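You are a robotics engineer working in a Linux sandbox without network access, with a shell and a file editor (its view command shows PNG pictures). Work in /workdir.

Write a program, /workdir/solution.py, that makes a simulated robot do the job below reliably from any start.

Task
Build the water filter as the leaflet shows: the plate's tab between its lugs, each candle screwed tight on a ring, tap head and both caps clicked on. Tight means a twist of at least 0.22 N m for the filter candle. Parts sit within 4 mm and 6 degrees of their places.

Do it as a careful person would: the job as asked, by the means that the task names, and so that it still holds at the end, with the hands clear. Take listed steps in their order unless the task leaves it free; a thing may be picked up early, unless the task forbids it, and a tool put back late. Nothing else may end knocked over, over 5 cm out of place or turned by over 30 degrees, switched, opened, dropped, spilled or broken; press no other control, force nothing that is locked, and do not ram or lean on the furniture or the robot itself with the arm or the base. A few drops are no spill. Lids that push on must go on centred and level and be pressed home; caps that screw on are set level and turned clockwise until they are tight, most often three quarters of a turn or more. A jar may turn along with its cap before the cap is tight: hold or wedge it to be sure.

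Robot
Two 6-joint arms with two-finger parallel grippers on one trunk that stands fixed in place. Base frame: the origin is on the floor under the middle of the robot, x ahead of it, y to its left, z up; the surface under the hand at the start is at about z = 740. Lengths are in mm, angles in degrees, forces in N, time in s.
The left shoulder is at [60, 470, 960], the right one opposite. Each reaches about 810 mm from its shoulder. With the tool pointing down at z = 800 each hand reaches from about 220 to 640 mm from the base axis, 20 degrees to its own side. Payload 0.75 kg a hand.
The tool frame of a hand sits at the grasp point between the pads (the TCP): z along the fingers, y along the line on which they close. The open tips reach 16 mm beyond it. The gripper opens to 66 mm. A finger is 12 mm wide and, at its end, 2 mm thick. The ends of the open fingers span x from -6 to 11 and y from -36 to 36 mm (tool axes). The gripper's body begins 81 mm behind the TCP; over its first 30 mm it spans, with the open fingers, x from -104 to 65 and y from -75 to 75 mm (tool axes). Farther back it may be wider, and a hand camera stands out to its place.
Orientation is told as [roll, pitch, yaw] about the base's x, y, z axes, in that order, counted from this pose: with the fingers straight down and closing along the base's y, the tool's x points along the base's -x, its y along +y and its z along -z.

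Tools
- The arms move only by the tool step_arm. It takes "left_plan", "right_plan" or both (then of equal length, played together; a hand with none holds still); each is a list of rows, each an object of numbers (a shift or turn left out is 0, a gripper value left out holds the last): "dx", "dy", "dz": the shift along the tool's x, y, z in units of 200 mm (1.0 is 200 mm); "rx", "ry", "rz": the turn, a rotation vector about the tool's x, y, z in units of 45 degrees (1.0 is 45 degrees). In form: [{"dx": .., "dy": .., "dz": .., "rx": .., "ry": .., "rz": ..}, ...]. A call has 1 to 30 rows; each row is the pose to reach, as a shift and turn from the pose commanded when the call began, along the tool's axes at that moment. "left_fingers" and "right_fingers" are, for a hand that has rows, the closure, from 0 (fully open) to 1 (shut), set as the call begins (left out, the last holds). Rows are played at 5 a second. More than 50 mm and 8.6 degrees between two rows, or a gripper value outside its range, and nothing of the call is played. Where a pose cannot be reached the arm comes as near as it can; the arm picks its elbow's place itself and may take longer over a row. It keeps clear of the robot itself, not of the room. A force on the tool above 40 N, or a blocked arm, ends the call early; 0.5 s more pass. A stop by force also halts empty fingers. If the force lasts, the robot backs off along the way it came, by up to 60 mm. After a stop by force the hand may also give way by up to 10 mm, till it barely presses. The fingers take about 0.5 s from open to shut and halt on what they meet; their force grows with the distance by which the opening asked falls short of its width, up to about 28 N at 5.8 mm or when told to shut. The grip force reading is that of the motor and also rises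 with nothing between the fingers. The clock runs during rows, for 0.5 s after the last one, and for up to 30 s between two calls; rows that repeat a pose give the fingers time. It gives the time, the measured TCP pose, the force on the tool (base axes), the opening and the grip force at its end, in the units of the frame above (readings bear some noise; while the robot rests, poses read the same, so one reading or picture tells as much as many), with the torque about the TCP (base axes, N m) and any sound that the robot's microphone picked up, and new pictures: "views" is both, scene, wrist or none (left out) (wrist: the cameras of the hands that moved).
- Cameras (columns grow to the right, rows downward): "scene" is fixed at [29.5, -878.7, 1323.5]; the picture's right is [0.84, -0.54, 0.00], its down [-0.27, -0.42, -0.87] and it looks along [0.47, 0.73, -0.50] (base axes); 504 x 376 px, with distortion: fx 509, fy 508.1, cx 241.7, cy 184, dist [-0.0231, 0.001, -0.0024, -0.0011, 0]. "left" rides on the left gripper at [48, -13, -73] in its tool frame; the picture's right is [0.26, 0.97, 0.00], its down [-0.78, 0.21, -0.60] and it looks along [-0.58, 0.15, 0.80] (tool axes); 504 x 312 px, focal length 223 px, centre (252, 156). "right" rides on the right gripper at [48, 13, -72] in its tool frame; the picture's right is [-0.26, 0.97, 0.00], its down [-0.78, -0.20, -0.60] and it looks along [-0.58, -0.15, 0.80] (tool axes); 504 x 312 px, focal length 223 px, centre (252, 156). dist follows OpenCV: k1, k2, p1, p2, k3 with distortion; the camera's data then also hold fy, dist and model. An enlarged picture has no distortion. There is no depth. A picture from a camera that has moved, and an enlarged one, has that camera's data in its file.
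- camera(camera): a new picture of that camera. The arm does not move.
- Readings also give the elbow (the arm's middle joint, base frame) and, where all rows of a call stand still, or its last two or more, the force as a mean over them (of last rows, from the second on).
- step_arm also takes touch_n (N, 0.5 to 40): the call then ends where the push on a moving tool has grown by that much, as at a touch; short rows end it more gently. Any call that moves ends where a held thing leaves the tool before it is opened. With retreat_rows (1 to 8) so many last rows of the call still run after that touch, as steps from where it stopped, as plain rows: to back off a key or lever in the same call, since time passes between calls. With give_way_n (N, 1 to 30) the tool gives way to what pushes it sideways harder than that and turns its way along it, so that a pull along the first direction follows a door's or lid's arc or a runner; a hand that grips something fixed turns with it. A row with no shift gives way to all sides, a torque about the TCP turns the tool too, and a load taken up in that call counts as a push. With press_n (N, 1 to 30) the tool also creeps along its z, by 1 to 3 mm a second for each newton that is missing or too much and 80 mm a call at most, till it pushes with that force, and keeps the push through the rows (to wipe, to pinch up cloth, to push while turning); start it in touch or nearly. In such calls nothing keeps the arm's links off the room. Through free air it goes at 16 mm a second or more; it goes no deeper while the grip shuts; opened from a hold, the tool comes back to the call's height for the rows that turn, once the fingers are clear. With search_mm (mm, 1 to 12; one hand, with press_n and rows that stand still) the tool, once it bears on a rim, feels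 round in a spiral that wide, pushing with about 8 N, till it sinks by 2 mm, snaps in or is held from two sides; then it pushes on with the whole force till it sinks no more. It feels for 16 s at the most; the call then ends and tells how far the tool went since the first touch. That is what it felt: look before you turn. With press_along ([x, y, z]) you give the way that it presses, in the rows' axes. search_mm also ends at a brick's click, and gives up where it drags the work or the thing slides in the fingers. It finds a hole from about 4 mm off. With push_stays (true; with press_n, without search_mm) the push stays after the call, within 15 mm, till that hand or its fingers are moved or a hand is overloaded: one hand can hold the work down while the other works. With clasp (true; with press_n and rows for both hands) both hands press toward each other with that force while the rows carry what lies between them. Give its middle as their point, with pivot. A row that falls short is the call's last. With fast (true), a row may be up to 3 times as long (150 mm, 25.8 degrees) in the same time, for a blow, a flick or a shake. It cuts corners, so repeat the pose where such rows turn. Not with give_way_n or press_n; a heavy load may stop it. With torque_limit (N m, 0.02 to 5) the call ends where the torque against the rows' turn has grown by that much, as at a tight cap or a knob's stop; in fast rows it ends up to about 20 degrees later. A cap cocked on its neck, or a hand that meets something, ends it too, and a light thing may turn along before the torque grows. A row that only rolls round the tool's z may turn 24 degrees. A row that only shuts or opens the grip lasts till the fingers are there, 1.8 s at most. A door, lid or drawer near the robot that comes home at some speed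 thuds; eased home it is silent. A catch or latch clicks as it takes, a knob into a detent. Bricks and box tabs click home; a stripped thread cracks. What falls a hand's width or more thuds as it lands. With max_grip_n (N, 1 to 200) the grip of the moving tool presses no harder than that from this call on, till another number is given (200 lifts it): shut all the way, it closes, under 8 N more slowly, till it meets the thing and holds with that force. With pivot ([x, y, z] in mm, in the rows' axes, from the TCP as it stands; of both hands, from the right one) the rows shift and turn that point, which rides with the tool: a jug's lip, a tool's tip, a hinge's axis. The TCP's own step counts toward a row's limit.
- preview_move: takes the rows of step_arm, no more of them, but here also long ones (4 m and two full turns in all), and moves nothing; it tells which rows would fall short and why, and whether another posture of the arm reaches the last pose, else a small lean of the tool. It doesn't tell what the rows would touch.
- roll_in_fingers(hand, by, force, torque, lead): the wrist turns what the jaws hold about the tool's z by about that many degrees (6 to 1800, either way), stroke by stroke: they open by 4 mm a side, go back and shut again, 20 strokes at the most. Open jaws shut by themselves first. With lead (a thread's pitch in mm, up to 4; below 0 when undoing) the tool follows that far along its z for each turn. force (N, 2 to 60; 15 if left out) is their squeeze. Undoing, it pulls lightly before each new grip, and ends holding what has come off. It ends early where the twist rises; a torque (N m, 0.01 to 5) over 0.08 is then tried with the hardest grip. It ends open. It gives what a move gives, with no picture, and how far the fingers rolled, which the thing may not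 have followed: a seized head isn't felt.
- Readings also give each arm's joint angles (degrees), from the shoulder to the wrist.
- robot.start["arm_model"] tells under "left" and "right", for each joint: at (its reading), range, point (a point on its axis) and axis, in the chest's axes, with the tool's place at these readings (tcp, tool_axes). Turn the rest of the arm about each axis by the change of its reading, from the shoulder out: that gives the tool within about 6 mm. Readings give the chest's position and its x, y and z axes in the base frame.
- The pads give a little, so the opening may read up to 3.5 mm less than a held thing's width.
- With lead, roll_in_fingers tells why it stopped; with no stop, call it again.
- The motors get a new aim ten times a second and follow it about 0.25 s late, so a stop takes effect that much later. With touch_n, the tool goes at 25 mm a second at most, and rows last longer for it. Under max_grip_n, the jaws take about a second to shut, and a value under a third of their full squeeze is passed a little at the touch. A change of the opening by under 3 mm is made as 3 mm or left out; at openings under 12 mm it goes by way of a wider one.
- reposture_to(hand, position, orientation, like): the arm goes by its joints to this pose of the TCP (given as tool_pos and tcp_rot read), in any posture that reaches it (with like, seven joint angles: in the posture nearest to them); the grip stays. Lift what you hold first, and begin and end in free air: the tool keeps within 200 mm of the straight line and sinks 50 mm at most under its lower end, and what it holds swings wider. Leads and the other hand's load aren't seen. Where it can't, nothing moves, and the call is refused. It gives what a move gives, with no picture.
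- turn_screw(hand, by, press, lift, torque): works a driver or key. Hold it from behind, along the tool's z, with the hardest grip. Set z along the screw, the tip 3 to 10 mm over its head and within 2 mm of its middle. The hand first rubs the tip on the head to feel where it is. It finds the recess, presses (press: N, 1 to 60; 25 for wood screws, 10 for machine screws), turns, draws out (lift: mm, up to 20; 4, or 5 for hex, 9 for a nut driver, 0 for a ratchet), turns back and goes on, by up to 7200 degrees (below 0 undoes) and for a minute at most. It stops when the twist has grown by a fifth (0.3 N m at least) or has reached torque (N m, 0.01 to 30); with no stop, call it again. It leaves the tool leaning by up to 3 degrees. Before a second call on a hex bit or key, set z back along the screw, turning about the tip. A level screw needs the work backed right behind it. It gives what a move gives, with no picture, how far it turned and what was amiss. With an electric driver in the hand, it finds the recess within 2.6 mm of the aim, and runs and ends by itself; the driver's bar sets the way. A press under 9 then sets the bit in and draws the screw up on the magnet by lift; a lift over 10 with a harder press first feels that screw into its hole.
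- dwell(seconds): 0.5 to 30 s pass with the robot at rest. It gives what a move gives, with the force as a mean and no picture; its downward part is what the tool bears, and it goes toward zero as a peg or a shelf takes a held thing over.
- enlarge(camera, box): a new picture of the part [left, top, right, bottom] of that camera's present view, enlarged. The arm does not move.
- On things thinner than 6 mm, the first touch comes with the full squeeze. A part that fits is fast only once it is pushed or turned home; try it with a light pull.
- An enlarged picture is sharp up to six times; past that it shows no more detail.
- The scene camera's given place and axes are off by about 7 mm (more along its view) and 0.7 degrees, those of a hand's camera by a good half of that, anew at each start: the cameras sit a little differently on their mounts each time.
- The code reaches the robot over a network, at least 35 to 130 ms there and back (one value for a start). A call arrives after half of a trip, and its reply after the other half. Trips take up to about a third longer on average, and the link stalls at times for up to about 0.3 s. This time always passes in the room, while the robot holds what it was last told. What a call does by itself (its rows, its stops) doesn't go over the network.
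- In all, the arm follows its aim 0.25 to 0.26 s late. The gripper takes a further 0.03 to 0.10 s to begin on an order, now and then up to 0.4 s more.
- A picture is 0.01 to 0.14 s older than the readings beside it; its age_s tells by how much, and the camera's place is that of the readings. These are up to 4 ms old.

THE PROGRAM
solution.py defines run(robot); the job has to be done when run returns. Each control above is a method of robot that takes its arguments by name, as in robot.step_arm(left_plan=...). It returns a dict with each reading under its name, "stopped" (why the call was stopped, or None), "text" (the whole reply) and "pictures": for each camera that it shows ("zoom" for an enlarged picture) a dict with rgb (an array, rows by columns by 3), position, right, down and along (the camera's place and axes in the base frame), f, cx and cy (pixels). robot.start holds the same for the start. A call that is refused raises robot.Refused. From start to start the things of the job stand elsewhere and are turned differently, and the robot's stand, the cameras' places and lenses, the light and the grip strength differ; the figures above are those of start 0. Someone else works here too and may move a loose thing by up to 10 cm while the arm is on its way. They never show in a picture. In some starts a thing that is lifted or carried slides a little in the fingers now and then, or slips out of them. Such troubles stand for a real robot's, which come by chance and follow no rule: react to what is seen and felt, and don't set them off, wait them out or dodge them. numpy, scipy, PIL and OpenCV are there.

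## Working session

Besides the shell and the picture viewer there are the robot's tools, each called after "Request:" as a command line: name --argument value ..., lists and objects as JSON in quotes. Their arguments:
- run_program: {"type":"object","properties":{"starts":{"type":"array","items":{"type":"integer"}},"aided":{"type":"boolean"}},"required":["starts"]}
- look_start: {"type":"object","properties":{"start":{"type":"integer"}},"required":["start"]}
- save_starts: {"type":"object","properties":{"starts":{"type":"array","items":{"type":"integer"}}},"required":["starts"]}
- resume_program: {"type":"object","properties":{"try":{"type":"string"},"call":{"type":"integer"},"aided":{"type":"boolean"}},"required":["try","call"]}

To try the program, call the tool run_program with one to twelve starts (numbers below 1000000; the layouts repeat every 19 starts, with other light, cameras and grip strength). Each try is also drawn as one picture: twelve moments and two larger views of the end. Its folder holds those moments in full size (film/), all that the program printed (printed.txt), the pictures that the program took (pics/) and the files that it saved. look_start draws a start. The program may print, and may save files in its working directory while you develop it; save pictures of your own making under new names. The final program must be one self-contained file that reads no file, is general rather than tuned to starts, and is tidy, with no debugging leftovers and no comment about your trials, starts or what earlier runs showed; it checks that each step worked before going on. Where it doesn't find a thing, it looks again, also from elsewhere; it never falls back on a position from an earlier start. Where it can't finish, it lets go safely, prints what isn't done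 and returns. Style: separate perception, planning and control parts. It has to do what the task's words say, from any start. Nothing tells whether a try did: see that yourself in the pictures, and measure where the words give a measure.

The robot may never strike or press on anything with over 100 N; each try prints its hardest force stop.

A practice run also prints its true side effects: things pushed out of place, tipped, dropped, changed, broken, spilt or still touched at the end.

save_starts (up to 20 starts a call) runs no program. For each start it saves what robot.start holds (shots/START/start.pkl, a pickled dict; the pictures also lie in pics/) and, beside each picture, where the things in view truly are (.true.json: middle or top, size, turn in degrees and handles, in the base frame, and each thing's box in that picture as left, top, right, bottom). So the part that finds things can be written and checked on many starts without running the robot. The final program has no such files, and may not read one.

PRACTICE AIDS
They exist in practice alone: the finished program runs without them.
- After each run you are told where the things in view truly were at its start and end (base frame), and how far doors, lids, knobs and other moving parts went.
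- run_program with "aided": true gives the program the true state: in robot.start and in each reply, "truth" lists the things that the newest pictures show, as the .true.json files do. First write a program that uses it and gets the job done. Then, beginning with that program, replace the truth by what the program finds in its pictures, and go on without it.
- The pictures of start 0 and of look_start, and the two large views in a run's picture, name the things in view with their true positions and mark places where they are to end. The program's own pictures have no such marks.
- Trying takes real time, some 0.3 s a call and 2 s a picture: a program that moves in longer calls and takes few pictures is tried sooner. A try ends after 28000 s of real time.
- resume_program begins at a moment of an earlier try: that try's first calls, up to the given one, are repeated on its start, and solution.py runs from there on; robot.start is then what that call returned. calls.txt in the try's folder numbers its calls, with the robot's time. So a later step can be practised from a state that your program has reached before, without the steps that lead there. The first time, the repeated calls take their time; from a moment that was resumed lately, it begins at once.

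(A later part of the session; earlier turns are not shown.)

```bash
cd /workdir; cat src2/shapes.py src2/parts.py
```

```text
from geom import *

# =============================================================================
# Perception: pictures, shapes and their edges
# =============================================================================

EDGE_CONTRAST = 12.0  # the step in grey levels that counts as half an edge
CHANCE = 0.25  # the mean response along edges that are not there, in a busy picture
EDGE_WORTH = 0.2  # neighbouring edge points err together, so each counts for less than one


class View:
    """A picture without distortion, with its camera's pose and what hides parts of it."""

    def __init__(self, picture, camera_pose=None):
        self.f, self.cx, self.cy = float(picture["f"]), float(picture["cx"]), float(picture["cy"])
        rgb = np.asarray(picture["rgb"], np.uint8)
        if picture.get("dist") is not None:
            lens = np.array([[self.f, 0, self.cx - 0.5], [0, picture.get("fy", self.f), self.cy - 0.5], [0, 0, 1]])
            ideal = lens.copy()
            ideal[1, 1] = self.f
            rgb = cv2.undistort(rgb, lens, np.asarray(picture["dist"], float), None, ideal)
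        if camera_pose is None:
            axes = np.c_[picture["right"], picture["down"], picture["along"]]
            camera_pose = pose(picture["position"], Rotation.from_matrix(axes).as_matrix())
        self.rgb, self.pose = rgb, camera_pose
        self.height, self.width = rgb.shape[:2]
        self.hidden = np.zeros(rgb.shape[:2], np.uint8)
        self.blockers = []
        self.smooth = cv2.GaussianBlur(rgb.astype(np.float32), (0, 0), 0.7)

    @property
    def eye(self):
        return self.pose[:3, 3]

    def depth(self, points):
        return (np.asarray(points, float) - self.eye) @ self.pose[:3, 2]

    def project(self, points):
        local = (np.asarray(points, float) - self.eye) @ self.pose[:3, :3]
        return self.f * local[..., :2] / np.maximum(local[..., 2:], 1.0) + [self.cx, self.cy]

    def rays(self, pixels):
        flat = (np.asarray(pixels, float) - [self.cx, self.cy]) / self.f
        return np.concatenate([flat, np.ones_like(flat[..., :1])], -1) @ self.pose[:3, :3].T

    def on_level(self, pixels, z):
        rays = self.rays(pixels)
        return self.eye + rays * ((z - self.eye[2]) / np.minimum(rays[..., 2], -1e-3))[..., None]

    def within(self, pixels, border):
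        u, v = pixels[..., 0], pixels[..., 1]
        return (u > border) & (u < self.width - border) & (v > border) & (v < self.height - border)

    def shows(self, pixels, border=3):
        rows, columns = np.clip(pixels[..., 1], 0, self.height - 1), np.clip(pixels[..., 0], 0, self.width - 1)
        return self.within(pixels, border) & (self.hidden[rows.astype(int), columns.astype(int)] == 0)

    def sees(self, points):
        """Which points no other known thing stands in front of."""
        free = np.ones(len(points), bool)
        for shape, T in self.blockers:
            to_local = inverse(T)
            eye = apply(to_local, self.eye)
            rays = apply(to_local, points) - eye
            near = np.linalg.norm(np.cross(unit(rays), shape.centre - eye), axis=1) < shape.size
            if near.any() and not shape.clear:
                free[near] &= (1.0 - shape.cast(eye, rays[near])[0]) * np.linalg.norm(rays[near], axis=1) < 2.0
        return free

    def colours(self, pixels):
        grid = np.atleast_3d(pixels.reshape(len(pixels), -1, 2) - 0.5).astype(np.float32)
        found = cv2.remap(self.smooth, grid[..., 0], grid[..., 1], cv2.INTER_LINEAR, borderMode=cv2.BORDER_REPLICATE)
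        return found.reshape(pixels.shape[:-1] + (3,))

    def box_round(self, points, margin):
        """The box of the view's own proportions that holds the points; None if that is about the whole view."""
        size = vec(self.width, self.height)
        pixels = np.clip(self.project(points), 0.0, size)
        border = margin * self.f / max(float(np.median(self.depth(points))), 30.0)
        low, high = pixels.min(0) - border, pixels.max(0) + border
        share = max(((high - low) / size).max(), 1.0 / 6.0)
        if share > 0.9:
            return None
        corner = np.clip((low + high - size * share) / 2, 0.0, size * (1.0 - share))
        return np.r_[corner, corner + size * share]

    def hide_edges(self, shape, T, margin):
        """Masks the lines that a known thing draws in the view, lest they be taken for another's."""
        if self.depth(apply(T, shape.centre)) > 20.0:
            radius = margin * self.f / self.depth(apply(T, shape.centre))
            for pixel in Edges(shape, T, self, count=4.0 * shape.size / margin).in_picture(T)[0]:
                cv2.circle(self.hidden, tuple(pixel.astype(int).tolist()), int(radius + 1.5), 1, -1)

    def hide(self, points, margin=1.0):
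        """Marks the convex hull of these points as hiding what lies behind it."""
        points = points[self.depth(points) > 3.0]
        if len(points) < 3:
            return
        hull = cv2.convexHull(np.clip(self.project(points), -2e4, 2e4).astype(np.int32))
        cv2.fillConvexPoly(self.hidden, hull, 1)
        thickness = int(2 * margin * self.f / np.median(self.depth(points)))
        cv2.polylines(self.hidden, [hull], True, 1, int(np.clip(thickness, 1, 100)))


def creases(profile):
    """The corners of a profile that are sharp enough to show as a line."""
    corners = np.array(profile, float)
    slopes = [heading(step) for step in np.diff(corners, axis=0)]
    bends = [90.0] + [abs(wrap(b - a)) for a, b in zip(slopes, slopes[1:])] + [90.0]
    return [tuple(corner) for corner, bend in zip(corners, bends) if bend > 22.0 and corner[0] > 0]


class Shape:
    """A part's surface, made of upright bodies of revolution and boxes.

    A lathe is (colour, (x, y) of its axis, profile of (radius, z) corners);
    a box is (colour, lowest corner, highest corner).
    """

    def __init__(self, lathes=(), boxes=(), clear=False):
        self.lathes, self.boxes, self.clear = lathes, boxes, clear
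        bands = [(x, y, *a, *b) for _, (x, y), profile in lathes for a, b in zip(profile, profile[1:])]
        self.bands = np.array(bands, float).reshape(-1, 6)
        self.rings = np.array(sorted({(x, y, *corner) for _, (x, y), profile in lathes for corner in creases(profile)}), float)
        self.face_colours = np.array([c for c, _, profile in lathes for _ in profile[1:]] + [b[0] for b in boxes] + [""])
        corners = np.array([(i, j, k) for i in (0, 1) for j in (0, 1) for k in (0, 1)])
        pairs = [(a, b) for a in range(8) for b in range(a) if np.abs(corners[a] - corners[b]).sum() == 1]
        solids = [np.where(corners, high, low).astype(float) for _, low, high in boxes]
        self.lines = np.array([(s[a], s[b]) for s in solids for a, b in pairs], float).reshape(-1, 2, 3)
        self.hull = np.vstack([circle(r, z, 16) + [x, y, 0] for _, (x, y), profile in lathes for r, z in profile] + solids)
        self.centre = vec(0.0, 0.0, (self.hull[:, 2].min() + self.hull[:, 2].max()) / 2)
        self.size = float(np.linalg.norm(self.hull - self.centre, axis=1).max())
        self.skin = self._skin(max(8.0, self.size / 6))

    def _skin(self, spacing):
        points = [self.lines.reshape(-1, 3), self.lines.mean(1)]
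        for x, y, r0, z0, r1, z1 in self.bands:
            for share in np.linspace(0.0, 1.0, int(np.hypot(r1 - r0, z1 - z0) / spacing) + 2):
                r, z = r0 + share * (r1 - r0), z0 + share * (z1 - z0)
                points.append(circle(r, z, int(2 * np.pi * r / spacing) + 1) + [x, y, 0])
        points = np.vstack(points)
        return points[np.unique(np.round(points / spacing * 1.5), axis=0, return_index=True)[1]]

    def distance(self, points):
        """How far each point is from the surface."""
        x, y, r0, z0, r1, z1 = self.bands.T[:, None, :]
        r, z = np.hypot(points[:, :1] - x, points[:, 1:2] - y) - r0, points[:, 2:] - z0
        share = np.clip((r * (r1 - r0) + z * (z1 - z0)) / ((r1 - r0) ** 2 + (z1 - z0) ** 2), 0.0, 1.0)
        nearest = np.hypot(r - share * (r1 - r0), z - share * (z1 - z0)).min(1, initial=np.inf)
        for _, low, high in self.boxes:
            nearest = np.minimum(nearest, np.linalg.norm(points - np.clip(points, low, high), axis=1))
        return nearest

    def cast(self, origin, rays):
        """For each ray the share of its length at which it first meets a face, and that face's number."""
        x, y, r0, z0, r1, z1 = self.bands.T[:, None, :]
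        dx, dy, dz = rays.T[:, :, None]
        ox, oy, oz = origin[0] - x, origin[1] - y, origin[2]
        flat = np.abs(z1 - z0) < 1e-6
        with np.errstate(all="ignore"):
            slope = (r1 - r0) / np.where(flat, 1.0, z1 - z0)
            reach = r0 + slope * (oz - z0)
            a = dx * dx + dy * dy - (slope * dz) ** 2
            b = ox * dx + oy * dy - reach * slope * dz
            root = np.sqrt(b * b - a * (ox * ox + oy * oy - reach * reach))
            shares = np.full(a.shape, np.inf)
            for t in ((-b - root) / a, (-b + root) / a):
                z = oz + t * dz
                shares = np.where(((z - z0) * (z - z1) <= 0) & (t > 0) & (t < shares), t, shares)
            t = (z0 - oz) / dz
            r = np.hypot(ox + t * dx, oy + t * dy)
            shares = np.where(flat, np.where(((r - r0) * (r - r1) <= 0) & (t > 0), t, np.inf), shares)
            for _, low, high in self.boxes:
                t0, t1 = (low - origin) / rays, (high - origin) / rays
                near, far = np.minimum(t0, t1).max(1), np.maximum(t0, t1).min(1)
                shares = np.c_[shares, np.where((near <= far) & (near > 0), near, np.inf)]
        first = shares.min(1)
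        return first, np.where(np.isfinite(first), shares.argmin(1), -1)

    def edges(self, eye, spacing):
        """Points and tangents of the creases and outlines that can be seen from the eye."""
        points, tangents = [], []

        def add_line(a, b):
            count = int(round(norm(b - a) / spacing))
            if count:
                points.append(a + (b - a) * ((np.arange(count) + 0.5) / count)[:, None])
                tangents.append(np.tile(unit(b - a), (count, 1)))

        for x, y, r, z in self.rings:
            around = circle(1.0, 0.0, int(np.clip(2 * np.pi * r / spacing, 8, 160)))
            points.append(around * r + [x, y, z])
            tangents.append(np.c_[-around[:, 1], around[:, 0], around[:, 2]])
        for x, y, r0, z0, r1, z1 in self.bands:
            if abs(z1 - z0) > 1e-6:
                away = eye - [x, y, 0]
                cosine = (r0 + (r1 - r0) / (z1 - z0) * (eye[2] - z0)) / max(norm(away[:2]), 1e-6)
                for side in (-1, 1) if abs(cosine) < 1 else ():
                    out = bearing(heading(away) + side * np.degrees(np.arccos(cosine)))
                    add_line(out * (r0 + 0.02) + [x, y, z0], out * (r1 + 0.02) + [x, y, z1])
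        for a, b in self.lines:
            add_line(a, b)
        points, tangents = np.vstack(points), np.vstack(tangents)
        if self.clear:
            return points, tangents
        rays = points - eye
        seen = (1.0 - self.cast(eye, rays)[0]) * np.linalg.norm(rays, axis=1) < 0.3
        return points[seen], tangents[seen]


def joined(placed):
    """One shape made of several, each given with its upright pose in the frame of the whole."""
    lathes = [(colour, apply(T, [*axis, 0.0])[:2], [(r, z + T[2, 3]) for r, z in profile])
              for shape, T in placed for colour, axis, profile in shape.lathes if not shape.clear]
    return Shape(lathes, [(colour, low + place_of(T), high + place_of(T)) for shape, T in placed for colour, low, high in shape.boxes])


class Edges:
    """The edge points of a shape that one view shows, in the shape's own frame."""

    def __init__(self, shape, T, view, count=60):
        self.view = view
        eye = apply(inverse(T), view.eye)
        pixel = max(view.depth(apply(T, shape.centre)), 20.0) / view.f
        spacing = max(min(shape.size, 200 * pixel) * 2 * np.pi / count, 2.0 * pixel)
        self.points, self.tangents = shape.edges(eye, spacing)
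        self.total = len(self.points)
        pixels, normals = self.in_picture(T)
        keep = view.shows(pixels + 2 * normals) & view.shows(pixels - 2 * normals) & (view.depth(apply(T, self.points)) > 10)
        keep &= view.sees(apply(T, self.points))
        self.points, self.tangents = self.points[keep], self.tangents[keep]

    def in_picture(self, T):
        pixels = self.view.project(apply(T, self.points))
        along = unit(self.view.project(apply(T, self.points + 0.05 * self.tangents)) - pixels)
        return pixels, np.c_[-along[:, 1], along[:, 0]]

    def responses(self, T, reach):
        """How much of an edge the picture has at each step along each point's normal."""
        pixels, normals = self.in_picture(T)
        steps = np.arange(-reach - 2, reach + 3, dtype=float)
        along = np.c_[normals[:, 1], -normals[:, 0]][:, None]
        spots = pixels[:, None] + steps[None, :, None] * normals[:, None]
        left, middle, right = (self.view.colours(spots + k * along) for k in (-1.0, 0.0, 1.0))
        across = np.linalg.norm((left + middle + right)[:, 2:] - (left + middle + right)[:, :-2], axis=2) / 3
        lengthwise = np.linalg.norm(right - left, axis=2)[:, 1:-1]
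        before, here, after = across[:, :-2], across[:, 1:-1], across[:, 2:]
        peak = (here >= before) & (here > after) & self.view.shows(spots[:, 2:-2], 1)
        offsets = steps[2:-2] + np.where(peak, 0.5 * (after - before) / np.maximum(2 * here - before - after, 1e-3), 0)
        aligned = here ** 2 / (here ** 2 + (3.0 * lengthwise[:, 1:-1]) ** 2 + 1e-6)
        return pixels, normals, offsets, peak * aligned * here ** 2 / (here ** 2 + EDGE_CONTRAST ** 2)


class Fit:
    """A fitted pose, the mean response along its edges, and how many and what share of them are in view.

    For the calibration it also holds what the picture alone tells: the pose of the shape's
    middle in the camera's frame, and the information matrix of that pose along the base axes.
    """

    def __init__(self, T, score, count, share, seen, information):
        self.pose, self.score, self.count, self.share, self.seen, self.information = T, score, count, share, seen, information

    @property
    def gain(self):
        """How much more of the picture's edges the fit explains than chance would."""
        return (self.score - CHANCE) * self.count


def edge_equations(edges, T, pivot, sigma):
    """Normal equations for a shift (mm) and a turn about the pivot (degrees), and the summed response."""
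    view = edges.view
    if len(edges.points) < 3:
        return np.zeros((6, 6)), np.zeros(6), 0.0
    pixels, normals, offsets, strength = edges.responses(T, int(np.ceil(2.5 * sigma)))
    weights = strength * np.exp(-0.5 * (offsets / sigma) ** 2)
    total = weights.sum(1)
    miss = (weights * offsets).sum(1) / (total + 1e-6)
    trust = total / (total + 0.25) / (sigma ** 2 + (weights * offsets ** 2).sum(1) / (total + 1e-6) - miss ** 2)
    world = apply(T, edges.points)
    flat = (pixels - [view.cx, view.cy]) / view.f
    pull = np.c_[normals, -(normals * flat).sum(1)] @ view.pose[:3, :3].T * (view.f / view.depth(world))[:, None]
    jacobian = np.c_[pull, np.radians(np.cross(world - pivot, pull))]
    weighted = jacobian.T * trust * EDGE_WORTH
    return weighted @ jacobian, weighted @ miss, float(weights.max(1).sum())


def fit_shape(shape, start, view, spread, reach=6.0, prior=None, pivot=None):
    """Moves a shape from the start pose till its edges lie on those in the view.

    spread tells how far the pose may be from the prior (the start, if left out), as three shifts of
    the pivot and three turns about it along the base axes, or as a whole information matrix.
    """
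    prior = start if prior is None else prior
    pivot = shape.centre if pivot is None else pivot
    stiffness = np.diag(1.0 / np.asarray(spread, float) ** 2) if np.ndim(spread) == 1 else spread
    T, sigma = start, reach / 2.0
    while True:
        edges = Edges(shape, T, view)
        for _ in range(3):
            about = apply(T, pivot)
            information, pull, _ = edge_equations(edges, T, about, max(sigma, 0.8))
            drift = np.r_[about - apply(prior, pivot), rot_log(T[:3, :3] @ prior[:3, :3].T)]
            T = nudged(T, np.linalg.solve(information + stiffness, pull - stiffness @ drift), about)
        if sigma <= 0.8:
            break
        sigma *= 0.62
    middle = T @ pose(shape.centre)
    information, pull, response = edge_equations(edges, T, place_of(middle), 0.9)
    information += np.diag(1.0 / vec(50, 50, 50, 10, 10, 10) ** 2)
    seen = inverse(view.pose) @ nudged(middle, np.linalg.solve(information, pull), place_of(middle))
    count = len(edges.points)
    return Fit(T, response / max(count, 12), count, count / max(edges.total, 1), seen, information)


def slide_search(shape, T, view, reach, keep=3):
    """Poses, best first, at which the shape's edges match when it is slid across the view by up to reach (mm)."""
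    edges = Edges(shape, T, view)
    centre = apply(T, shape.centre)
    if len(edges.points) < 6:
        return [T]
    per_mm = view.f / max(view.depth(centre), 20.0)
    scale = min(1.0, 28.0 / (shape.size * per_mm), 45.0 / (reach * per_mm))
    span = int(np.ceil(reach * per_mm * scale))
    maps = direction_maps(view, scale)
    maps = np.pad(maps, ((0, 0), (span, span), (span, span)), constant_values=CHANCE)
    pixels, normals = edges.in_picture(T)
    bins = np.round(np.arctan2(normals[:, 1], normals[:, 0]) / np.pi * len(maps)).astype(int) % len(maps)
    votes = np.zeros((2 * span + 1, 2 * span + 1), np.float32)
    for k, (u, v) in zip(bins, (pixels * scale).astype(int)):
        votes += maps[k, v:v + 2 * span + 1, u:u + 2 * span + 1]
    rows, columns = np.nonzero(votes >= cv2.dilate(votes, np.ones((5, 5))))
    best = np.argsort(-votes[rows, columns])[:keep]
    spot = view.project(centre)
    found = []
    for shift in (np.c_[columns, rows][best] - span) / scale:
        found.append(turned(T, rot_between(view.rays(spot), view.rays(spot + shift)), view.eye))
    return found


def direction_maps(view, scale, bins=12):
    """Edge responses of a shrunken view, one map for each direction of the edge's normal."""
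    size = (int(np.ceil(view.width * scale)), int(np.ceil(view.height * scale)))
    small = cv2.GaussianBlur(cv2.resize(view.rgb, size, interpolation=cv2.INTER_AREA).astype(np.float32), (0, 0), 0.6)
    gx, gy = cv2.Sobel(small, cv2.CV_32F, 1, 0) / 4, cv2.Sobel(small, cv2.CV_32F, 0, 1) / 4
    xx, xy, yy = (gx * gx).sum(2), (gx * gy).sum(2), (gy * gy).sum(2)
    power = xx + yy + 1e-6
    strength = power / (power + (1.6 * EDGE_CONTRAST) ** 2)
    hidden = cv2.resize(view.hidden, size, interpolation=cv2.INTER_NEAREST) > 0
    maps = []
    for a in np.arange(bins) * np.pi / bins:
        c, s = np.float32(np.cos(a)), np.float32(np.sin(a))
        aligned = (c * c * xx + 2 * c * s * xy + s * s * yy) / power
        maps.append(np.where(hidden, np.float32(CHANCE), cv2.GaussianBlur(strength * aligned ** 4, (0, 0), 0.6)))
    return np.array(maps)
from shapes import *

# =============================================================================
# The parts. Each part's frame has z = 0 at its foot; +x points to the tank's tap and the plate's tab.
# =============================================================================

TABLE_TOP, BOARD_TOP = 740.0, 752.0
BOARD_HALF = vec(170.0, 420.0)
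TABLE_SEAM = -580.0  # where the next table begins, to the right of the board's middle
SOCKET = vec(127.6, 0.0, 0.0)
STUDS = [bearing(a) * 46.0 for a in (60.0, 180.0, 300.0)]
STUD_PROFILE = [(5.9, 17.2), (5.9, 34.5), (5.2, 35.5), (5.2, 37.2), (0.0, 37.2)]

SHAPES = {
    "tank": Shape(
        [("white", (0, 0), [(88.7, 3), (82, 72)]),
         ("blue", (0, 0), [(82, 72), (82, 78.8)]),
         ("white", (0, 0), [(82, 78.8), (82, 185), (78.6, 185), (78.6, 79), (0, 79)]),
         ("white", SOCKET[:2], [(5.6, 67), (6.6, 80), (12.9, 91), (12.9, 125.4), (9.5, 125.4), (9.5, 111), (0, 111)]),
         ("white", SOCKET[:2], [(31.3, 5.2), (31.3, 14.3), (0, 14.3)])],
        [("blue", (80, -20.2, 171.5), (99.7, 20.2, 182.9)), ("blue", (87.7, -20.2, 182.9), (99.7, -13.8, 192.7)),
         ("blue", (87.7, 13.8, 182.9), (99.7, 20.2, 192.7)), ("white", (80, -39, 2), (164.5, 39, 5.2))]),
    "plate": Shape(
        [("blue", (0, 0), [(0, 0), (76, 0), (77, 9.6), (86, 9.6), (86, 25.7), (84.4, 25.7), (83, 17.2), (6.7, 17.2),
                           (6.7, 54), (5, 57), (0, 57)])]
        + [("white", stud[:2], STUD_PROFILE) for stud in STUDS],
        [("blue", (84, -11.7, 9.8), (103.7, 11.7, 16.3))]),
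    "ring": Shape([("red", (0, 0), [(7.2, 0), (17, 0), (17, 4.6), (7.2, 4.6), (7.2, 0)])]),
    "barrel": Shape([("glass", (0, 0), [(78.5, 2), (82, 2), (82, 134.3), (78.5, 134.3)])], clear=True),
    "lid": Shape([("white", (0, 0), [(76, 0), (76, 8.4), (85, 8.4), (85, 13), (27.8, 13), (27.8, 29), (24.7, 29), (24.7, 7.4)])]),
    "strainer": Shape([("steel", (0, 0), [(0, 0), (21, 0), (23.4, 3), (23.4, 28), (28.2, 28), (28.2, 31.6), (23.5, 31.6),
                                          (23.5, 42), (20.4, 42), (20.4, 2), (0, 2)])]),
    "candle": Shape([("white", (0, 0), [(6.5, 0), (24.5, 0), (24.5, 16.1), (23.9, 16.1)]),
                     ("beige", (0, 0), [(23.9, 16.1), (23.9, 86.8), (20.4, 97.2), (10, 101.8), (0, 103)])]),
    "dust cap": Shape([("blue", (0, 0), [(0, 0.4), (28, 0.4), (28, 11.7), (26, 16), (0, 16)])]),
    "tap head": Shape([("white", (0, 0), [(0, 0), (7.2, 0), (8.5, 2), (8.5, 12.7)]),
                       ("blue", (0, 0), [(8.5, 12.7), (14.7, 12.7), (14.7, 22.9), (11.5, 28), (0, 28)])]),
    "vent cap": Shape([("grey", (0, 0), [(0, 0), (11, 0), (11, 13.1), (8, 18), (0, 18)])]),
}

TAB = Shape(boxes=SHAPES["plate"].boxes)

# The parts in the order in which they are looked for: the large ones first, as they hide the others.
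INVENTORY = ["tank", "plate", "lid", "barrel"] + ["candle"] * 3 + ["ring"] * 3 + ["dust cap", "tap head", "strainer", "vent cap"]
KEYED = ("tank", "plate")

# What holds a part ready on the board, and how high it holds it.
HOLDERS = {"ring": (Shape([("", (0, 0), [(5.2, 0), (5.2, 16), (0, 16)])]), 7.5),
           "tap head": (Shape([("", (0, 0), [(13.5, 0), (13.5, 12.5), (0, 12.5)])]), 0.0)}

# The leans of a part's axis at which it can rest on a level top, besides upright.
OTHER_RESTS = {"candle": (90.5,), "strainer": (80.0, 180.0), "tap head": (90.0, 180.0), "vent cap": (90.0, 180.0),
               "dust cap": (180.0,)}


class Seat:
    """Where a part sits on its carrier, and the heights over that place at which things happen to it.

    At entry it begins to slide in, at catch it meets its snap or thread, and at rise it clears all the rest.
    """

    def __init__(self, kind, carrier, place, entry, catch=0.0, rise=0.0):
        self.kind, self.carrier, self.place, self.entry, self.catch = kind, carrier, place, entry, catch
        self.rise = max(rise, entry) + 25.0
        self.screws = kind == "candle"
        self.clicks = catch > 0.0 and not self.screws


LEAFLET = ([Seat("tap head", "tank", SOCKET + UP * 112.8, 13.0, catch=3.0),
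            Seat("plate", "tank", UP * 175.6, 10.0),
            Seat("vent cap", "plate", UP * 45.8, 11.5, catch=3.0)]
           + [Seat("ring", "plate", stud + UP * 17.0, 20.0) for stud in STUDS]
           + [Seat("candle", "plate", stud + UP * 21.8, 16.0, catch=6.3) for stud in STUDS]
           + [Seat("barrel", "plate", UP * 17.2, 9.0, rise=112.0),
              Seat("lid", "barrel", UP * 126.6, 9.0),
              Seat("strainer", "lid", UP * 1.0, 28.0),
              Seat("dust cap", "strainer", UP * 31.6, 11.0, catch=3.0)])


def rest_pose(shape, spot, lean=0.0, yaw=0.0):
    """The pose of a shape that rests on a level top with its middle over the spot."""
    T = pose(R=rot_z(yaw) @ rot_y(lean))
    middle = apply(T, shape.centre)
    lowest = apply(T, shape.hull)[:, 2].min() if lean else 0.0
    return shifted(T, spot - [middle[0], middle[1], lowest])
```

```bash
cd /workdir; cat lg.sh; cat src2/devlog.py; ./lg.sh 040_start22 3 4 | cut -c1-220 | tail -70
```

```text
#!/bin/bash
# lg.sh RUN from to [full]
awk "/== step $2 /,/== step $3 /" /workdir/runs/$1/log.txt | if [ -z "$4" ]; then grep -v '^  m[0-9]\|^     roll\|^    g z\|tab_score'; else cat; fi | sed "s/['\"]//g" | cut -c1-${W:-140}
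"""Development only: logging patches and the checkpoint runner."""
from job import *
from dev import *
import watch, work, harness, glob, contextlib, traceback, os
N=[0]; PICS=[True]
KIND={id(v):k for k,v in SHAPES.items()}
_best=watch.best_fit
def logged(shape,guesses,view,slack,spread,pivot=None,reach=0.0):
    t=time.process_time(); f=_best(shape,guesses,view,slack,spread,pivot,reach); N[0]+=1; kind=KIND.get(id(shape),'whole')
    if PICS[0]: cv2.imwrite(f'm{N[0]:03d}{kind[:4].strip()}.jpg',draw(view,[(shape,f.pose)]))
    print(f'  m{N[0]} {"hand " if pivot is not None else ""}{kind} {f.score:.2f}/{f.share:.2f} d',difference(f.pose,guesses[0]),'%.1fs'%(time.process_time()-t))
    return f
watch.best_fit=logged
_glide=Arm.glide
def glide(self,T,step=25.,**o):
    h=self.tool[2,3]; _glide(self,T,step,**o); d=difference(self.tool,T)
    if abs(T[2,3]-h)<9 and ('push' in o or self.force[2]>9): print('    g z %.1f miss'%self.tool[2,3],d,'F',self.force,('push %.0f'%norm(o['push'])) if 'push' in o else '')
Arm.glide=glide
_roll=Arm.roll
def roll(self,a,*r,**o):
    r=_roll(self,a,*r,**o); print('     roll %.0f -> %.1f M %.2f z %.1f'%(a,self.joints[5],self.moment[2],self.tool[2,3]),self.force,r or ''); return r
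Arm.roll=roll
def trace(cls,name,fmt=None,after=None):
    old=getattr(cls,name)
    def new(*a,**k):
        t=time.process_time()
        if fmt: print(' >',name,fmt(*a,**k))
        r=old(*a,**k)
        if after: print(' <',name,after(r,*a,**k),'%.0fs'%(time.process_time()-t))
        return r
    setattr(cls,name,new)
import job as J
trace(Job,'identify',None,lambda r,s,p,g:(p.kind,r,len(g),show(g[0]),show(p.pose)))
trace(Job,'review',lambda s,p:(p.kind,show(p.pose)))
trace(Job,'take_hold',lambda s,a,p,g:(a.side,p.kind,g.family,show(p.pose),'call',a.robot.n),lambda r,s,a,p,g:('open',a.opening))
trace(Job,'set_down',lambda s,a,g:(a.side,show(g.pose)))
trace(Job,'lower',None,lambda r,*a,**k:'%.1f'%r)
trace(Job,'press',None,lambda r,s,a,x:(r,a.sounds))
trace(Arm,'feel_empty_grip',None,lambda r,a:a.empty_opening)
import find
trace(watch,'tab_score',None,lambda r,*a:'%.2f'%r)
trace(Job,'put_away',lambda s,a:a.side); trace(Job,'let_down',lambda s,a:a.side)
trace(J,'next_transfer',None,lambda r,room,arms,b,p,g:r and (r.arm.side,'%.1f'%r.cost,r.grasp.family,r.goal is g))
trace(Lane,'next_drag',None,lambda r,*a:(r[0].side,r[1].family,len(r[2]),show(r[2][-1])))
_heave=Job.heave
def heave(s,arm,poses):
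    _heave(s,arm,poses); want=poses[-1]@inverse(arm.grasp.pose); tr=''
    if 'truth' in arm.robot.start:
        tr=[t for t in arm.robot.camera(camera=arm.side)['truth'] if t['name']=='filter tank']
        tr=tr and (difference(true_pose(tr[0]),arm.tool@inverse(arm.grasp.pose))[[0,1,2,5]],tr[0]['tilt'])
    print('    heave miss',difference(arm.tool,poses[-1]),'F',arm.force,'el %.0f open %.1f'%(arm.joints[2],arm.opening),'true slip',tr)
Job.heave=heave
trace(J,'sits_well',None,lambda r,room,p,seat,fast:('SEATED',p.kind,r,fast,show(inverse(room.seat_pose(seat))@p.pose)))
_sweep=Job.sweep
def sweep(s,*a,**k):
    v=_sweep(s,*a,**k)
    if s.room.board is None: pickle.dump(([dict(rgb=x.rgb,f=x.f,cx=x.cx,cy=x.cy,pose=x.pose,hidden=x.hidden) for x in v],s.room.the('tank').pose,s.right.robot.start.get('truth')),open('views.pkl','wb'))
    return v
Job.sweep=sweep
def compare(job,truth):
    for t in truth:
        k=NAMES.get(t['name'])
        if k is None: continue
        if k=='board':
            if job.room.board is not None: print('   board',show(job.room.board),show(true_pose(t)))
            continue
        c=np.array(t['centre']); mid=lambda p:apply(p.pose,p.shape.hull)
        p=min(job.room.of_kind(k),key=lambda p:norm(p.centre-c)); box=(mid(p).min(0)+mid(p).max(0))/2
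        d=(place_of(p.pose)-place_of(true_pose(t))) if t['tilt']<1 else box-c
        print('   %-9s'%k,'LOST' if p.lost else '',d,'lean %.1f true %.1f'%(p.lean,t['tilt']),'yaw err %.1f'%wrap(yaw_of(p.pose)-t['yaw']+90) if k in KEYED else '')
def runner(robot,resume=None,last=99):
    robot=harness.Counting(robot); first=0
    with open('log.txt','w',buffering=1) as f, contextlib.redirect_stdout(f):
        try:
            if resume:
                start=os.getcwd().split('_')[-1]
                ck=glob.glob('/workdir/runs/%s_%s/ck%02d_*.pkl'%(resume[0],start,resume[1]))[0]; job=harness.load(ck,robot); first=resume[1]; robot.n=int(ck[:-4].split('_')[-1])
            else: job=Job(robot)
            steps=job.steps()
            for k in range(first,len(steps)+1):
                harness.dump(job,f'ck{k:02d}_{robot.n}.pkl'); print('== step',k,steps[k][0] if k<len(steps) else '','call',robot.n,'t',time.process_time()//1)
                if k==3 and 'truth' in robot.start and not resume: compare(job,robot.start['truth'])
                if k>=last: break
                if k==len(steps) or not job.persist(*steps[k]): job.withdraw(); print('END',k); break
        except Exception: traceback.print_exc(file=f)
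    print(''.join(l for l in open('log.txt') if l.startswith(('While','END')) or 'Error' in l)[:600])
   plate      [ 0.5 -5.7  0.1] lean 0.1 true 0.0 yaw err -0.1
   ring       [-1.  -3.8 -0.8] lean 0.0 true 0.0 
   ring       [-1.5 -3.8 -0.9] lean 0.0 true 0.0 
   ring       [-2.1 -3.9 -1. ] lean 0.0 true 0.0 
   barrel     [-2.  -5.1  0.4] lean 0.1 true 0.0 
   lid        [ 3.2 -5.4 -3.1] lean 7.3 true 8.0 
   strainer   [ 3.5 -6.7 -0.3] lean 0.2 true 0.0 
   candle     [-3.8 -5.4  0.4] lean 0.1 true 0.0 
   candle     [-3.8 -4.7  0.4] lean 0.1 true 0.0 
   candle     [-0.8 -1.2  1. ] lean 90.3 true 90.0 
   dust cap   [ 0.9 -3.3  0.1] lean 0.0 true 0.0 
   tap head   [ 0.7 -3.5 -0.4] lean 0.0 true 0.0 
   vent cap   [-1.5 -3.6 -0.1] lean 0.1 true 0.0 
   board [434.9 61.6 752.0 lean 0.0 yaw -2.0] [437.0 67.0 752.0 lean 0.0 yaw -2.0]
 > review (candle, [391.0 -281.1 777.0 lean 90.3 yaw 79.1])
 < next_transfer (right, 18.4, (body, -55), False) 2s
 > take_hold (right, candle, (body, -55), [390.5 -281.2 777.0 lean 89.9 yaw -149.2], call, 142)
 < take_hold (open, 46.2) 0s
 > set_down (right, [302.7 -284.0 752.0 lean 0.0 yaw 0.0])
 < lower 2.0 0s
 > review (barrel, [568.9 -183.1 752.4 lean 0.1 yaw 1.8])
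 < next_transfer (right, 2.4, (wall, 90, 0), False) 5s
 > take_hold (right, barrel, (wall, 90, 0), [569.1 -183.1 752.3 lean 0.0 yaw 2.0], call, 166)
 < take_hold (open, 1.0) 0s
 > set_down (right, [365.2 -786.5 740.0 lean 0.0 yaw 0.0])
 < lower 3.6 0s
 > review (candle, [446.9 -307.9 752.4 lean 0.1 yaw -0.4])
 < next_transfer (right, 0.3, (top, 62.0, 0), False) 3s
 > take_hold (right, candle, (top, 62.0, 0), [446.7 -308.1 752.3 lean 0.0 yaw -0.4], call, 193)
 < take_hold (open, 46.9) 0s
 > set_down (right, [155.0 -789.1 740.0 lean 0.0 yaw 0.0])
 < lower 0.2 0s
 > review (candle, [542.1 -311.4 752.3 lean 0.1 yaw -0.1])
 < next_transfer (right, 0.3, (top, 62.0, 0), False) 2s
 > take_hold (right, candle, (top, 62.0, 0), [541.8 -311.1 752.2 lean 0.0 yaw -0.1], call, 219)
 < take_hold (open, 46.9) 1s
 > set_down (right, [191.1 -900.5 740.0 lean 0.0 yaw 0.0])
 < lower 0.0 0s
 < next_drag (right, (wall, 90, 52), 60, [433.9 -538.7 752.0 lean 0.0 yaw 118.0]) 0s
 > take_hold (right, tank, (wall, 90, 52), [504.7 59.3 752.0 lean 0.0 yaw 177.9], call, 242)
While placing the tank: the tank is not where it was.
 < identify (tank, True, 1, [508.7 55.3 752.0 lean 0.0 yaw 176.0], [505.1 60.2 752.0 lean 0.1 yaw 177.8]) 1s
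 < next_drag (right, (wall, 90, 52), 60, [433.9 -538.7 752.0 lean 0.0 yaw 118.0]) 0s
 > take_hold (right, tank, (wall, 90, 52), [505.1 60.2 752.0 lean 0.1 yaw 177.8], call, 258)
While placing the tank: the tank is not where it was.
 < identify (tank, True, 1, [501.2 56.1 752.0 lean 0.0 yaw 176.0], [505.2 60.3 752.0 lean 0.1 yaw 177.8]) 1s
 < next_drag (right, (wall, 90, 52), 60, [433.9 -538.7 752.0 lean 0.0 yaw 118.0]) 1s
 > take_hold (right, tank, (wall, 90, 52), [505.2 60.3 752.0 lean 0.1 yaw 177.8], call, 274)
While placing the tank: the tank is not where it was.
 < identify (tank, True, 1, [501.3 56.2 752.0 lean 0.0 yaw 176.0], [505.3 60.5 752.2 lean 0.0 yaw 177.9]) 1s
 < next_drag (right, (wall, 90, 52), 60, [433.9 -538.7 752.0 lean 0.0 yaw 118.0]) 1s
 > take_hold (right, tank, (wall, 90, 52), [505.3 60.5 752.2 lean 0.0 yaw 177.9], call, 290)
While placing the tank: the tank is not where it was.
 < identify (tank, True, 1, [501.4 56.4 752.0 lean 0.0 yaw 176.0], [505.4 60.7 752.0 lean 0.1 yaw 177.9]) 1s
 < next_drag (right, (wall, 90, 52), 60, [433.9 -538.7 752.0 lean 0.0 yaw 118.0]) 1s
 > take_hold (right, tank, (wall, 90, 52), [505.4 60.7 752.0 lean 0.1 yaw 177.9], call, 306)
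While placing the tank: the tank is not where it was.
 < identify (tank, True, 1, [501.4 56.7 752.0 lean 0.0 yaw 176.0], [505.3 61.0 752.1 lean 0.0 yaw 177.9]) 1s
 < next_drag (right, (wall, 90, 52), 60, [433.9 -538.7 752.0 lean 0.0 yaw 118.0]) 1s
 > take_hold (right, tank, (wall, 90, 52), [505.3 61.0 752.1 lean 0.0 yaw 177.9], call, 322)
While placing the tank: the tank is not where it was.
 < identify (tank, True, 1, [501.4 56.9 752.0 lean 0.0 yaw 176.0], [505.2 60.5 752.0 lean 0.0 yaw 177.9]) 1s
 < next_drag (right, (wall, 90, 52), 60, [433.9 -538.7 752.0 lean 0.0 yaw 118.0]) 1s
 > take_hold (right, tank, (wall, 90, 52), [505.2 60.5 752.0 lean 0.0 yaw 177.9], call, 338)
While placing the tank: the tank is not where it was.
 < identify (tank, True, 1, [501.3 56.5 752.0 lean 0.0 yaw 176.0], [505.3 60.8 752.1 lean 0.1 yaw 177.9]) 1s
 < next_drag (right, (wall, 90, 52), 60, [433.9 -538.7 752.0 lean 0.0 yaw 118.0]) 0s
 > take_hold (right, tank, (wall, 90, 52), [505.3 60.8 752.1 lean 0.1 yaw 177.9], call, 354)
While placing the tank: the tank is not where it was.
END 3
```

```bash
cd /workdir; ./lg.sh 040_start22 3 4 1 | grep -A6 "take_hold (right, tank" | head -24; ./lg.sh 040_start33 3 4 1 | grep -A60 "next_drag" | head -90
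```

```text
 > take_hold (right, tank, (wall, 90, 52), [504.7 59.3 752.0 lean 0.0 yaw 177.9], call, 242)
  m82 tank 0.00/0.00 d [0. 0. 0. 0. 0. 0.] 0.1s
While placing the tank: the tank is not where it was.
  m83 whole 0.65/0.96 d [-4.   5.   0.2  0.   0.2  1.7] 0.1s
  m84 whole 0.63/1.00 d [-3.8  5.   0.1  0.   0.1 -2. ] 0.1s
  m85 whole 0.36/0.87 d [-3.8  4.9  0.1 -0.   0.2  0.2] 0.1s
  m86 whole 0.64/0.89 d [ 0.7 -0.  -0.6  0.1 -0.1  0.1] 0.1s
--
 > take_hold (right, tank, (wall, 90, 52), [505.1 60.2 752.0 lean 0.1 yaw 177.8], call, 258)
  m87 tank 0.00/0.00 d [0. 0. 0. 0. 0. 0.] 0.1s
While placing the tank: the tank is not where it was.
  m88 whole 0.61/0.99 d [ 3.8  4.4  0.5 -0.   0.2  1.7] 0.1s
  m89 whole 0.57/1.00 d [ 4.   4.5  0.6  0.   0.1 -0.2] 0.1s
  m90 whole 0.33/0.87 d [ 4.   4.5  0.6 -0.   0.1 -1.1] 0.1s
  m91 whole 0.65/0.91 d [ 0.5 -0.5 -1.   0.2 -0.1  0.1] 0.1s
--
 > take_hold (right, tank, (wall, 90, 52), [505.2 60.3 752.0 lean 0.1 yaw 177.8], call, 274)
  m92 tank 0.00/0.00 d [0. 0. 0. 0. 0. 0.] 0.1s
While placing the tank: the tank is not where it was.
  m93 whole 0.65/0.99 d [ 3.9  4.5  1.  -0.   0.1  1.8] 0.1s
  m94 whole 0.63/1.00 d [4.1 4.5 0.7 0.  0.  1.1] 0.1s
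  m95 whole 0.35/0.87 d [ 4.2  4.4  0.7 -0.   0.  -1.8] 0.1s
  m96 whole 0.65/0.91 d [ 0.4 -0.4 -1.2  0.2 -0.1  0.1] 0.1s
--
 < next_drag (right, (wall, -90, -30), 63, [408.3 -633.6 752.0 lean 0.0 yaw 105.5]) 2s
 > take_hold (right, tank, (wall, -90, -30), [502.7 -23.2 751.9 lean 0.0 yaw -179.6], call, 210)
  m70 tank 0.63/0.83 d [-0.5  1.1 -0.   0.2  0.3  0.1] 0.1s
  m71 tank 0.64/0.74 d [-0.5  0.3 -0.4  0.   0.1  0.1] 0.1s
 < take_hold (open, 5.1) 1s
    heave miss [-1.6 -3.1 -0.7 -0.8  0.5  0.5] F [14.4 12.9 -0.8] el 86 open 4.9 true slip (array([-2.9,  1.7,  1.8,  1.6]), 0)
  m72 hand tank 0.68/0.20 d [-2.3  3.2  1.1  1.1 -0.3  1. ] 0.1s
    heave miss [-1.2 -3.5 -0.3 -0.6  0.7 -0.6] F [12.6 16.  -0.8] el 89 open 4.6 true slip (array([ 3.2,  4.3,  1.4, -0.6]), 3)
  m73 hand tank 0.35/0.19 d [-1.4  6.5  2.   2.4  0.5 -0.2] 0.2s
    heave miss [ 0.4 -4.6 -0.4 -0.3  0.3 -0.9] F [13.1 14.4  0.1] el 93 open 4.6 true slip (array([ 3.3,  3.1, -0.1, -0.7]), 3)
  m74 hand tank 0.38/0.19 d [ 1.2  5.4  1.6  1.9 -0.5 -0.2] 0.1s
    heave miss [-2.6  0.4 -0.4  0.2  0.4 -0.8] F [-9.5 -7.  -0.6] el 93 open 4.2 true slip (array([ 8.3,  0.5,  0.6, -3. ]), 7)
  m75 hand tank 0.20/0.20 d [ 1.3  4.3  2.   1.6 -0.4 -0.2] 0.1s
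    heave miss [-1.  -3.1 -0.2 -0.   0.6 -0.6] F [13.8 15.   0.6] el 98 open 4.4 true slip (array([ 7.2,  0.7, -0.2, -1.8]), 5)
  m76 hand tank 0.23/0.22 d [ 8.7 -0.7  4.1 -0.6 -3.4  0.2] 0.1s
  m77 hand tank 0.29/0.15 d [-12.6  16.   -4.3   6.    4.8  -0.3] 0.4s
    heave miss [-0.4 -2.3 -0.1 -0.1  0.4 -0.7] F [13.1 15.3  0.3] el 102 open 4.6 true slip (array([ 3.5,  1.2, -1.4, -0.3]), 3)
  m78 hand tank 0.45/0.20 d [ 4.8  2.   1.6  0.5 -1.9  0.1] 0.1s
    heave miss [-2.7 -1.7  0.1  0.2  0.5 -0.9] F [12.6 13.6  0.1] el 108 open 4.8 true slip (array([ 2.4,  1.2, -0.6,  0.2]), 2)
  m79 hand tank 0.66/0.20 d [ 0.7 -0.9 -0.1 -0.6 -0.4  0.2] 0.1s
    heave miss [-3.5 -1.7 -0.4  0.2  0.8 -0.8] F [13.4 12.5  0.1] el 113 open 4.8 true slip (array([3.5, 1.3, 0.2, 0.4]), 1)
  m80 hand tank 0.67/0.20 d [-0.3 -0.2 -0.4 -0.1  0.1 -0.1] 0.1s
    heave miss [-2.9 -2.1 -0.9  0.5  0.7 -0.8] F [13.4 10.3  0. ] el 116 open 4.8 true slip (array([1.5, 1.6, 1.2, 1.3]), 0)
  m81 hand tank 0.72/0.20 d [-3.2  0.1 -1.5 -0.2  1.   0.3] 0.1s
    heave miss [-2.1 -1.3 -0.9  0.4  0.8 -0.5] F [14.8  9.6  0.2] el 118 open 4.9 true slip (array([0.6, 1.9, 1.5, 1.3]), 0)
  m82 hand tank 0.71/0.20 d [-1.   0.6 -0.5  0.1  0.4  0.1] 0.1s
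    heave miss [-3.  -1.3 -0.9  0.2  0.8 -0.5] F [14.9  6.8 -0.2] el 119 open 4.9 true slip (array([1.3, 2.1, 1.7, 1.4]), 0)
  m83 hand tank 0.70/0.20 d [ 0.2  0.4  0.   0.2 -0.  -0.1] 0.3s
    heave miss [-2.8 -1.7 -1.1  0.1  0.3 -0.9] F [15.1  3.7 -0.8] el 120 open 4.9 true slip (array([0.3, 3.6, 1.4, 1.7]), 0)
  m84 hand tank 0.68/0.20 d [-0.5  0.6 -0.3  0.1  0.1  0.1] 0.1s
    heave miss [-4.5 -4.3 -3.3  0.4  0.6 -0.9] F [16.3  2.1 -6.5] el 121 open 4.9 true slip (array([2.2, 2.6, 0.7, 0.7]), 1)
  m85 hand tank 0.63/0.19 d [ 2.5  1.   1.1  0.6 -0.7 -0.4] 0.1s
    heave miss [-6.8 -4.1 -6.1  0.4  1.2 -1.3] F [18.1 -2.6 -8.4] el 126 open 4.8 true slip (array([5.9, 2. , 0.2, 0.2]), 2)
  m86 hand tank 0.45/0.19 d [ 3.4  2.8  2.5  1.8 -0.7 -1.2] 0.2s
    heave miss [-9.  -2.6 -5.7  0.4  1.3 -1. ] F [ 15.5  -5.2 -11.8] el 133 open 4.6 true slip (array([ 5.8,  1.1, -0.2, -1.2]), 2)
  m87 hand tank 0.45/0.20 d [ 4.9  0.7  1.6  1.  -1.4 -0.9] 0.1s
    heave miss [-7.9 -3.5 -5.2  0.7  1.5 -0.5] F [13.8 -7.5 -9. ] el 135 open 4.6 true slip (array([ 4. , -2.7, -6.8, -0.6]), 2)
  m88 hand tank 0.66/0.21 d [ 2.9 -8.  -2.5 -2.5 -0.7 -0.5] 0.1s
    g z 900.4 miss [-1.8 -3.9  1.6 -0.6  0.2  0.4] F [ 3.3 -8.  10.6] 
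    g z 899.9 miss [-1.  -4.2  3.5 -0.5 -0.6 -0.2] F [ 1.6 -5.4 17.3] 
 < lower 0.3 0s
 > review (tank, [405.1 -650.7 740.0 lean 0.0 yaw 104.3])
  m89 tank 0.63/0.88 d [-4.3 10.7 -0.  -0.1 -0.1  0.9] 0.1s
  m90 tank 0.53/0.88 d [ 0.1 -0.2  0.2 -0.  -0.  -0. ] 0.1s
  m91 barrel 0.44/0.84 d [-0.3  2.3  0.   0.  -0.   0. ] 0.1s
  m92 candle 0.51/1.00 d [-0.9  2.5 -0.  -0.   0.  -0. ] 0.1s
  m93 tank 0.60/0.87 d [ 0.5 -1.2 -0.6 -0.2 -0.  -0.1] 0.1s
  m94 tank 0.61/0.87 d [-0.2 -0.1 -0.5 -0.1  0.  -0. ] 0.2s
  m95 tank 0.63/0.86 d [ 0.1  0.  -0.2  0.1 -0.   0.1] 0.1s
== step 4 fitting the tap head call 286 t 72.0
```

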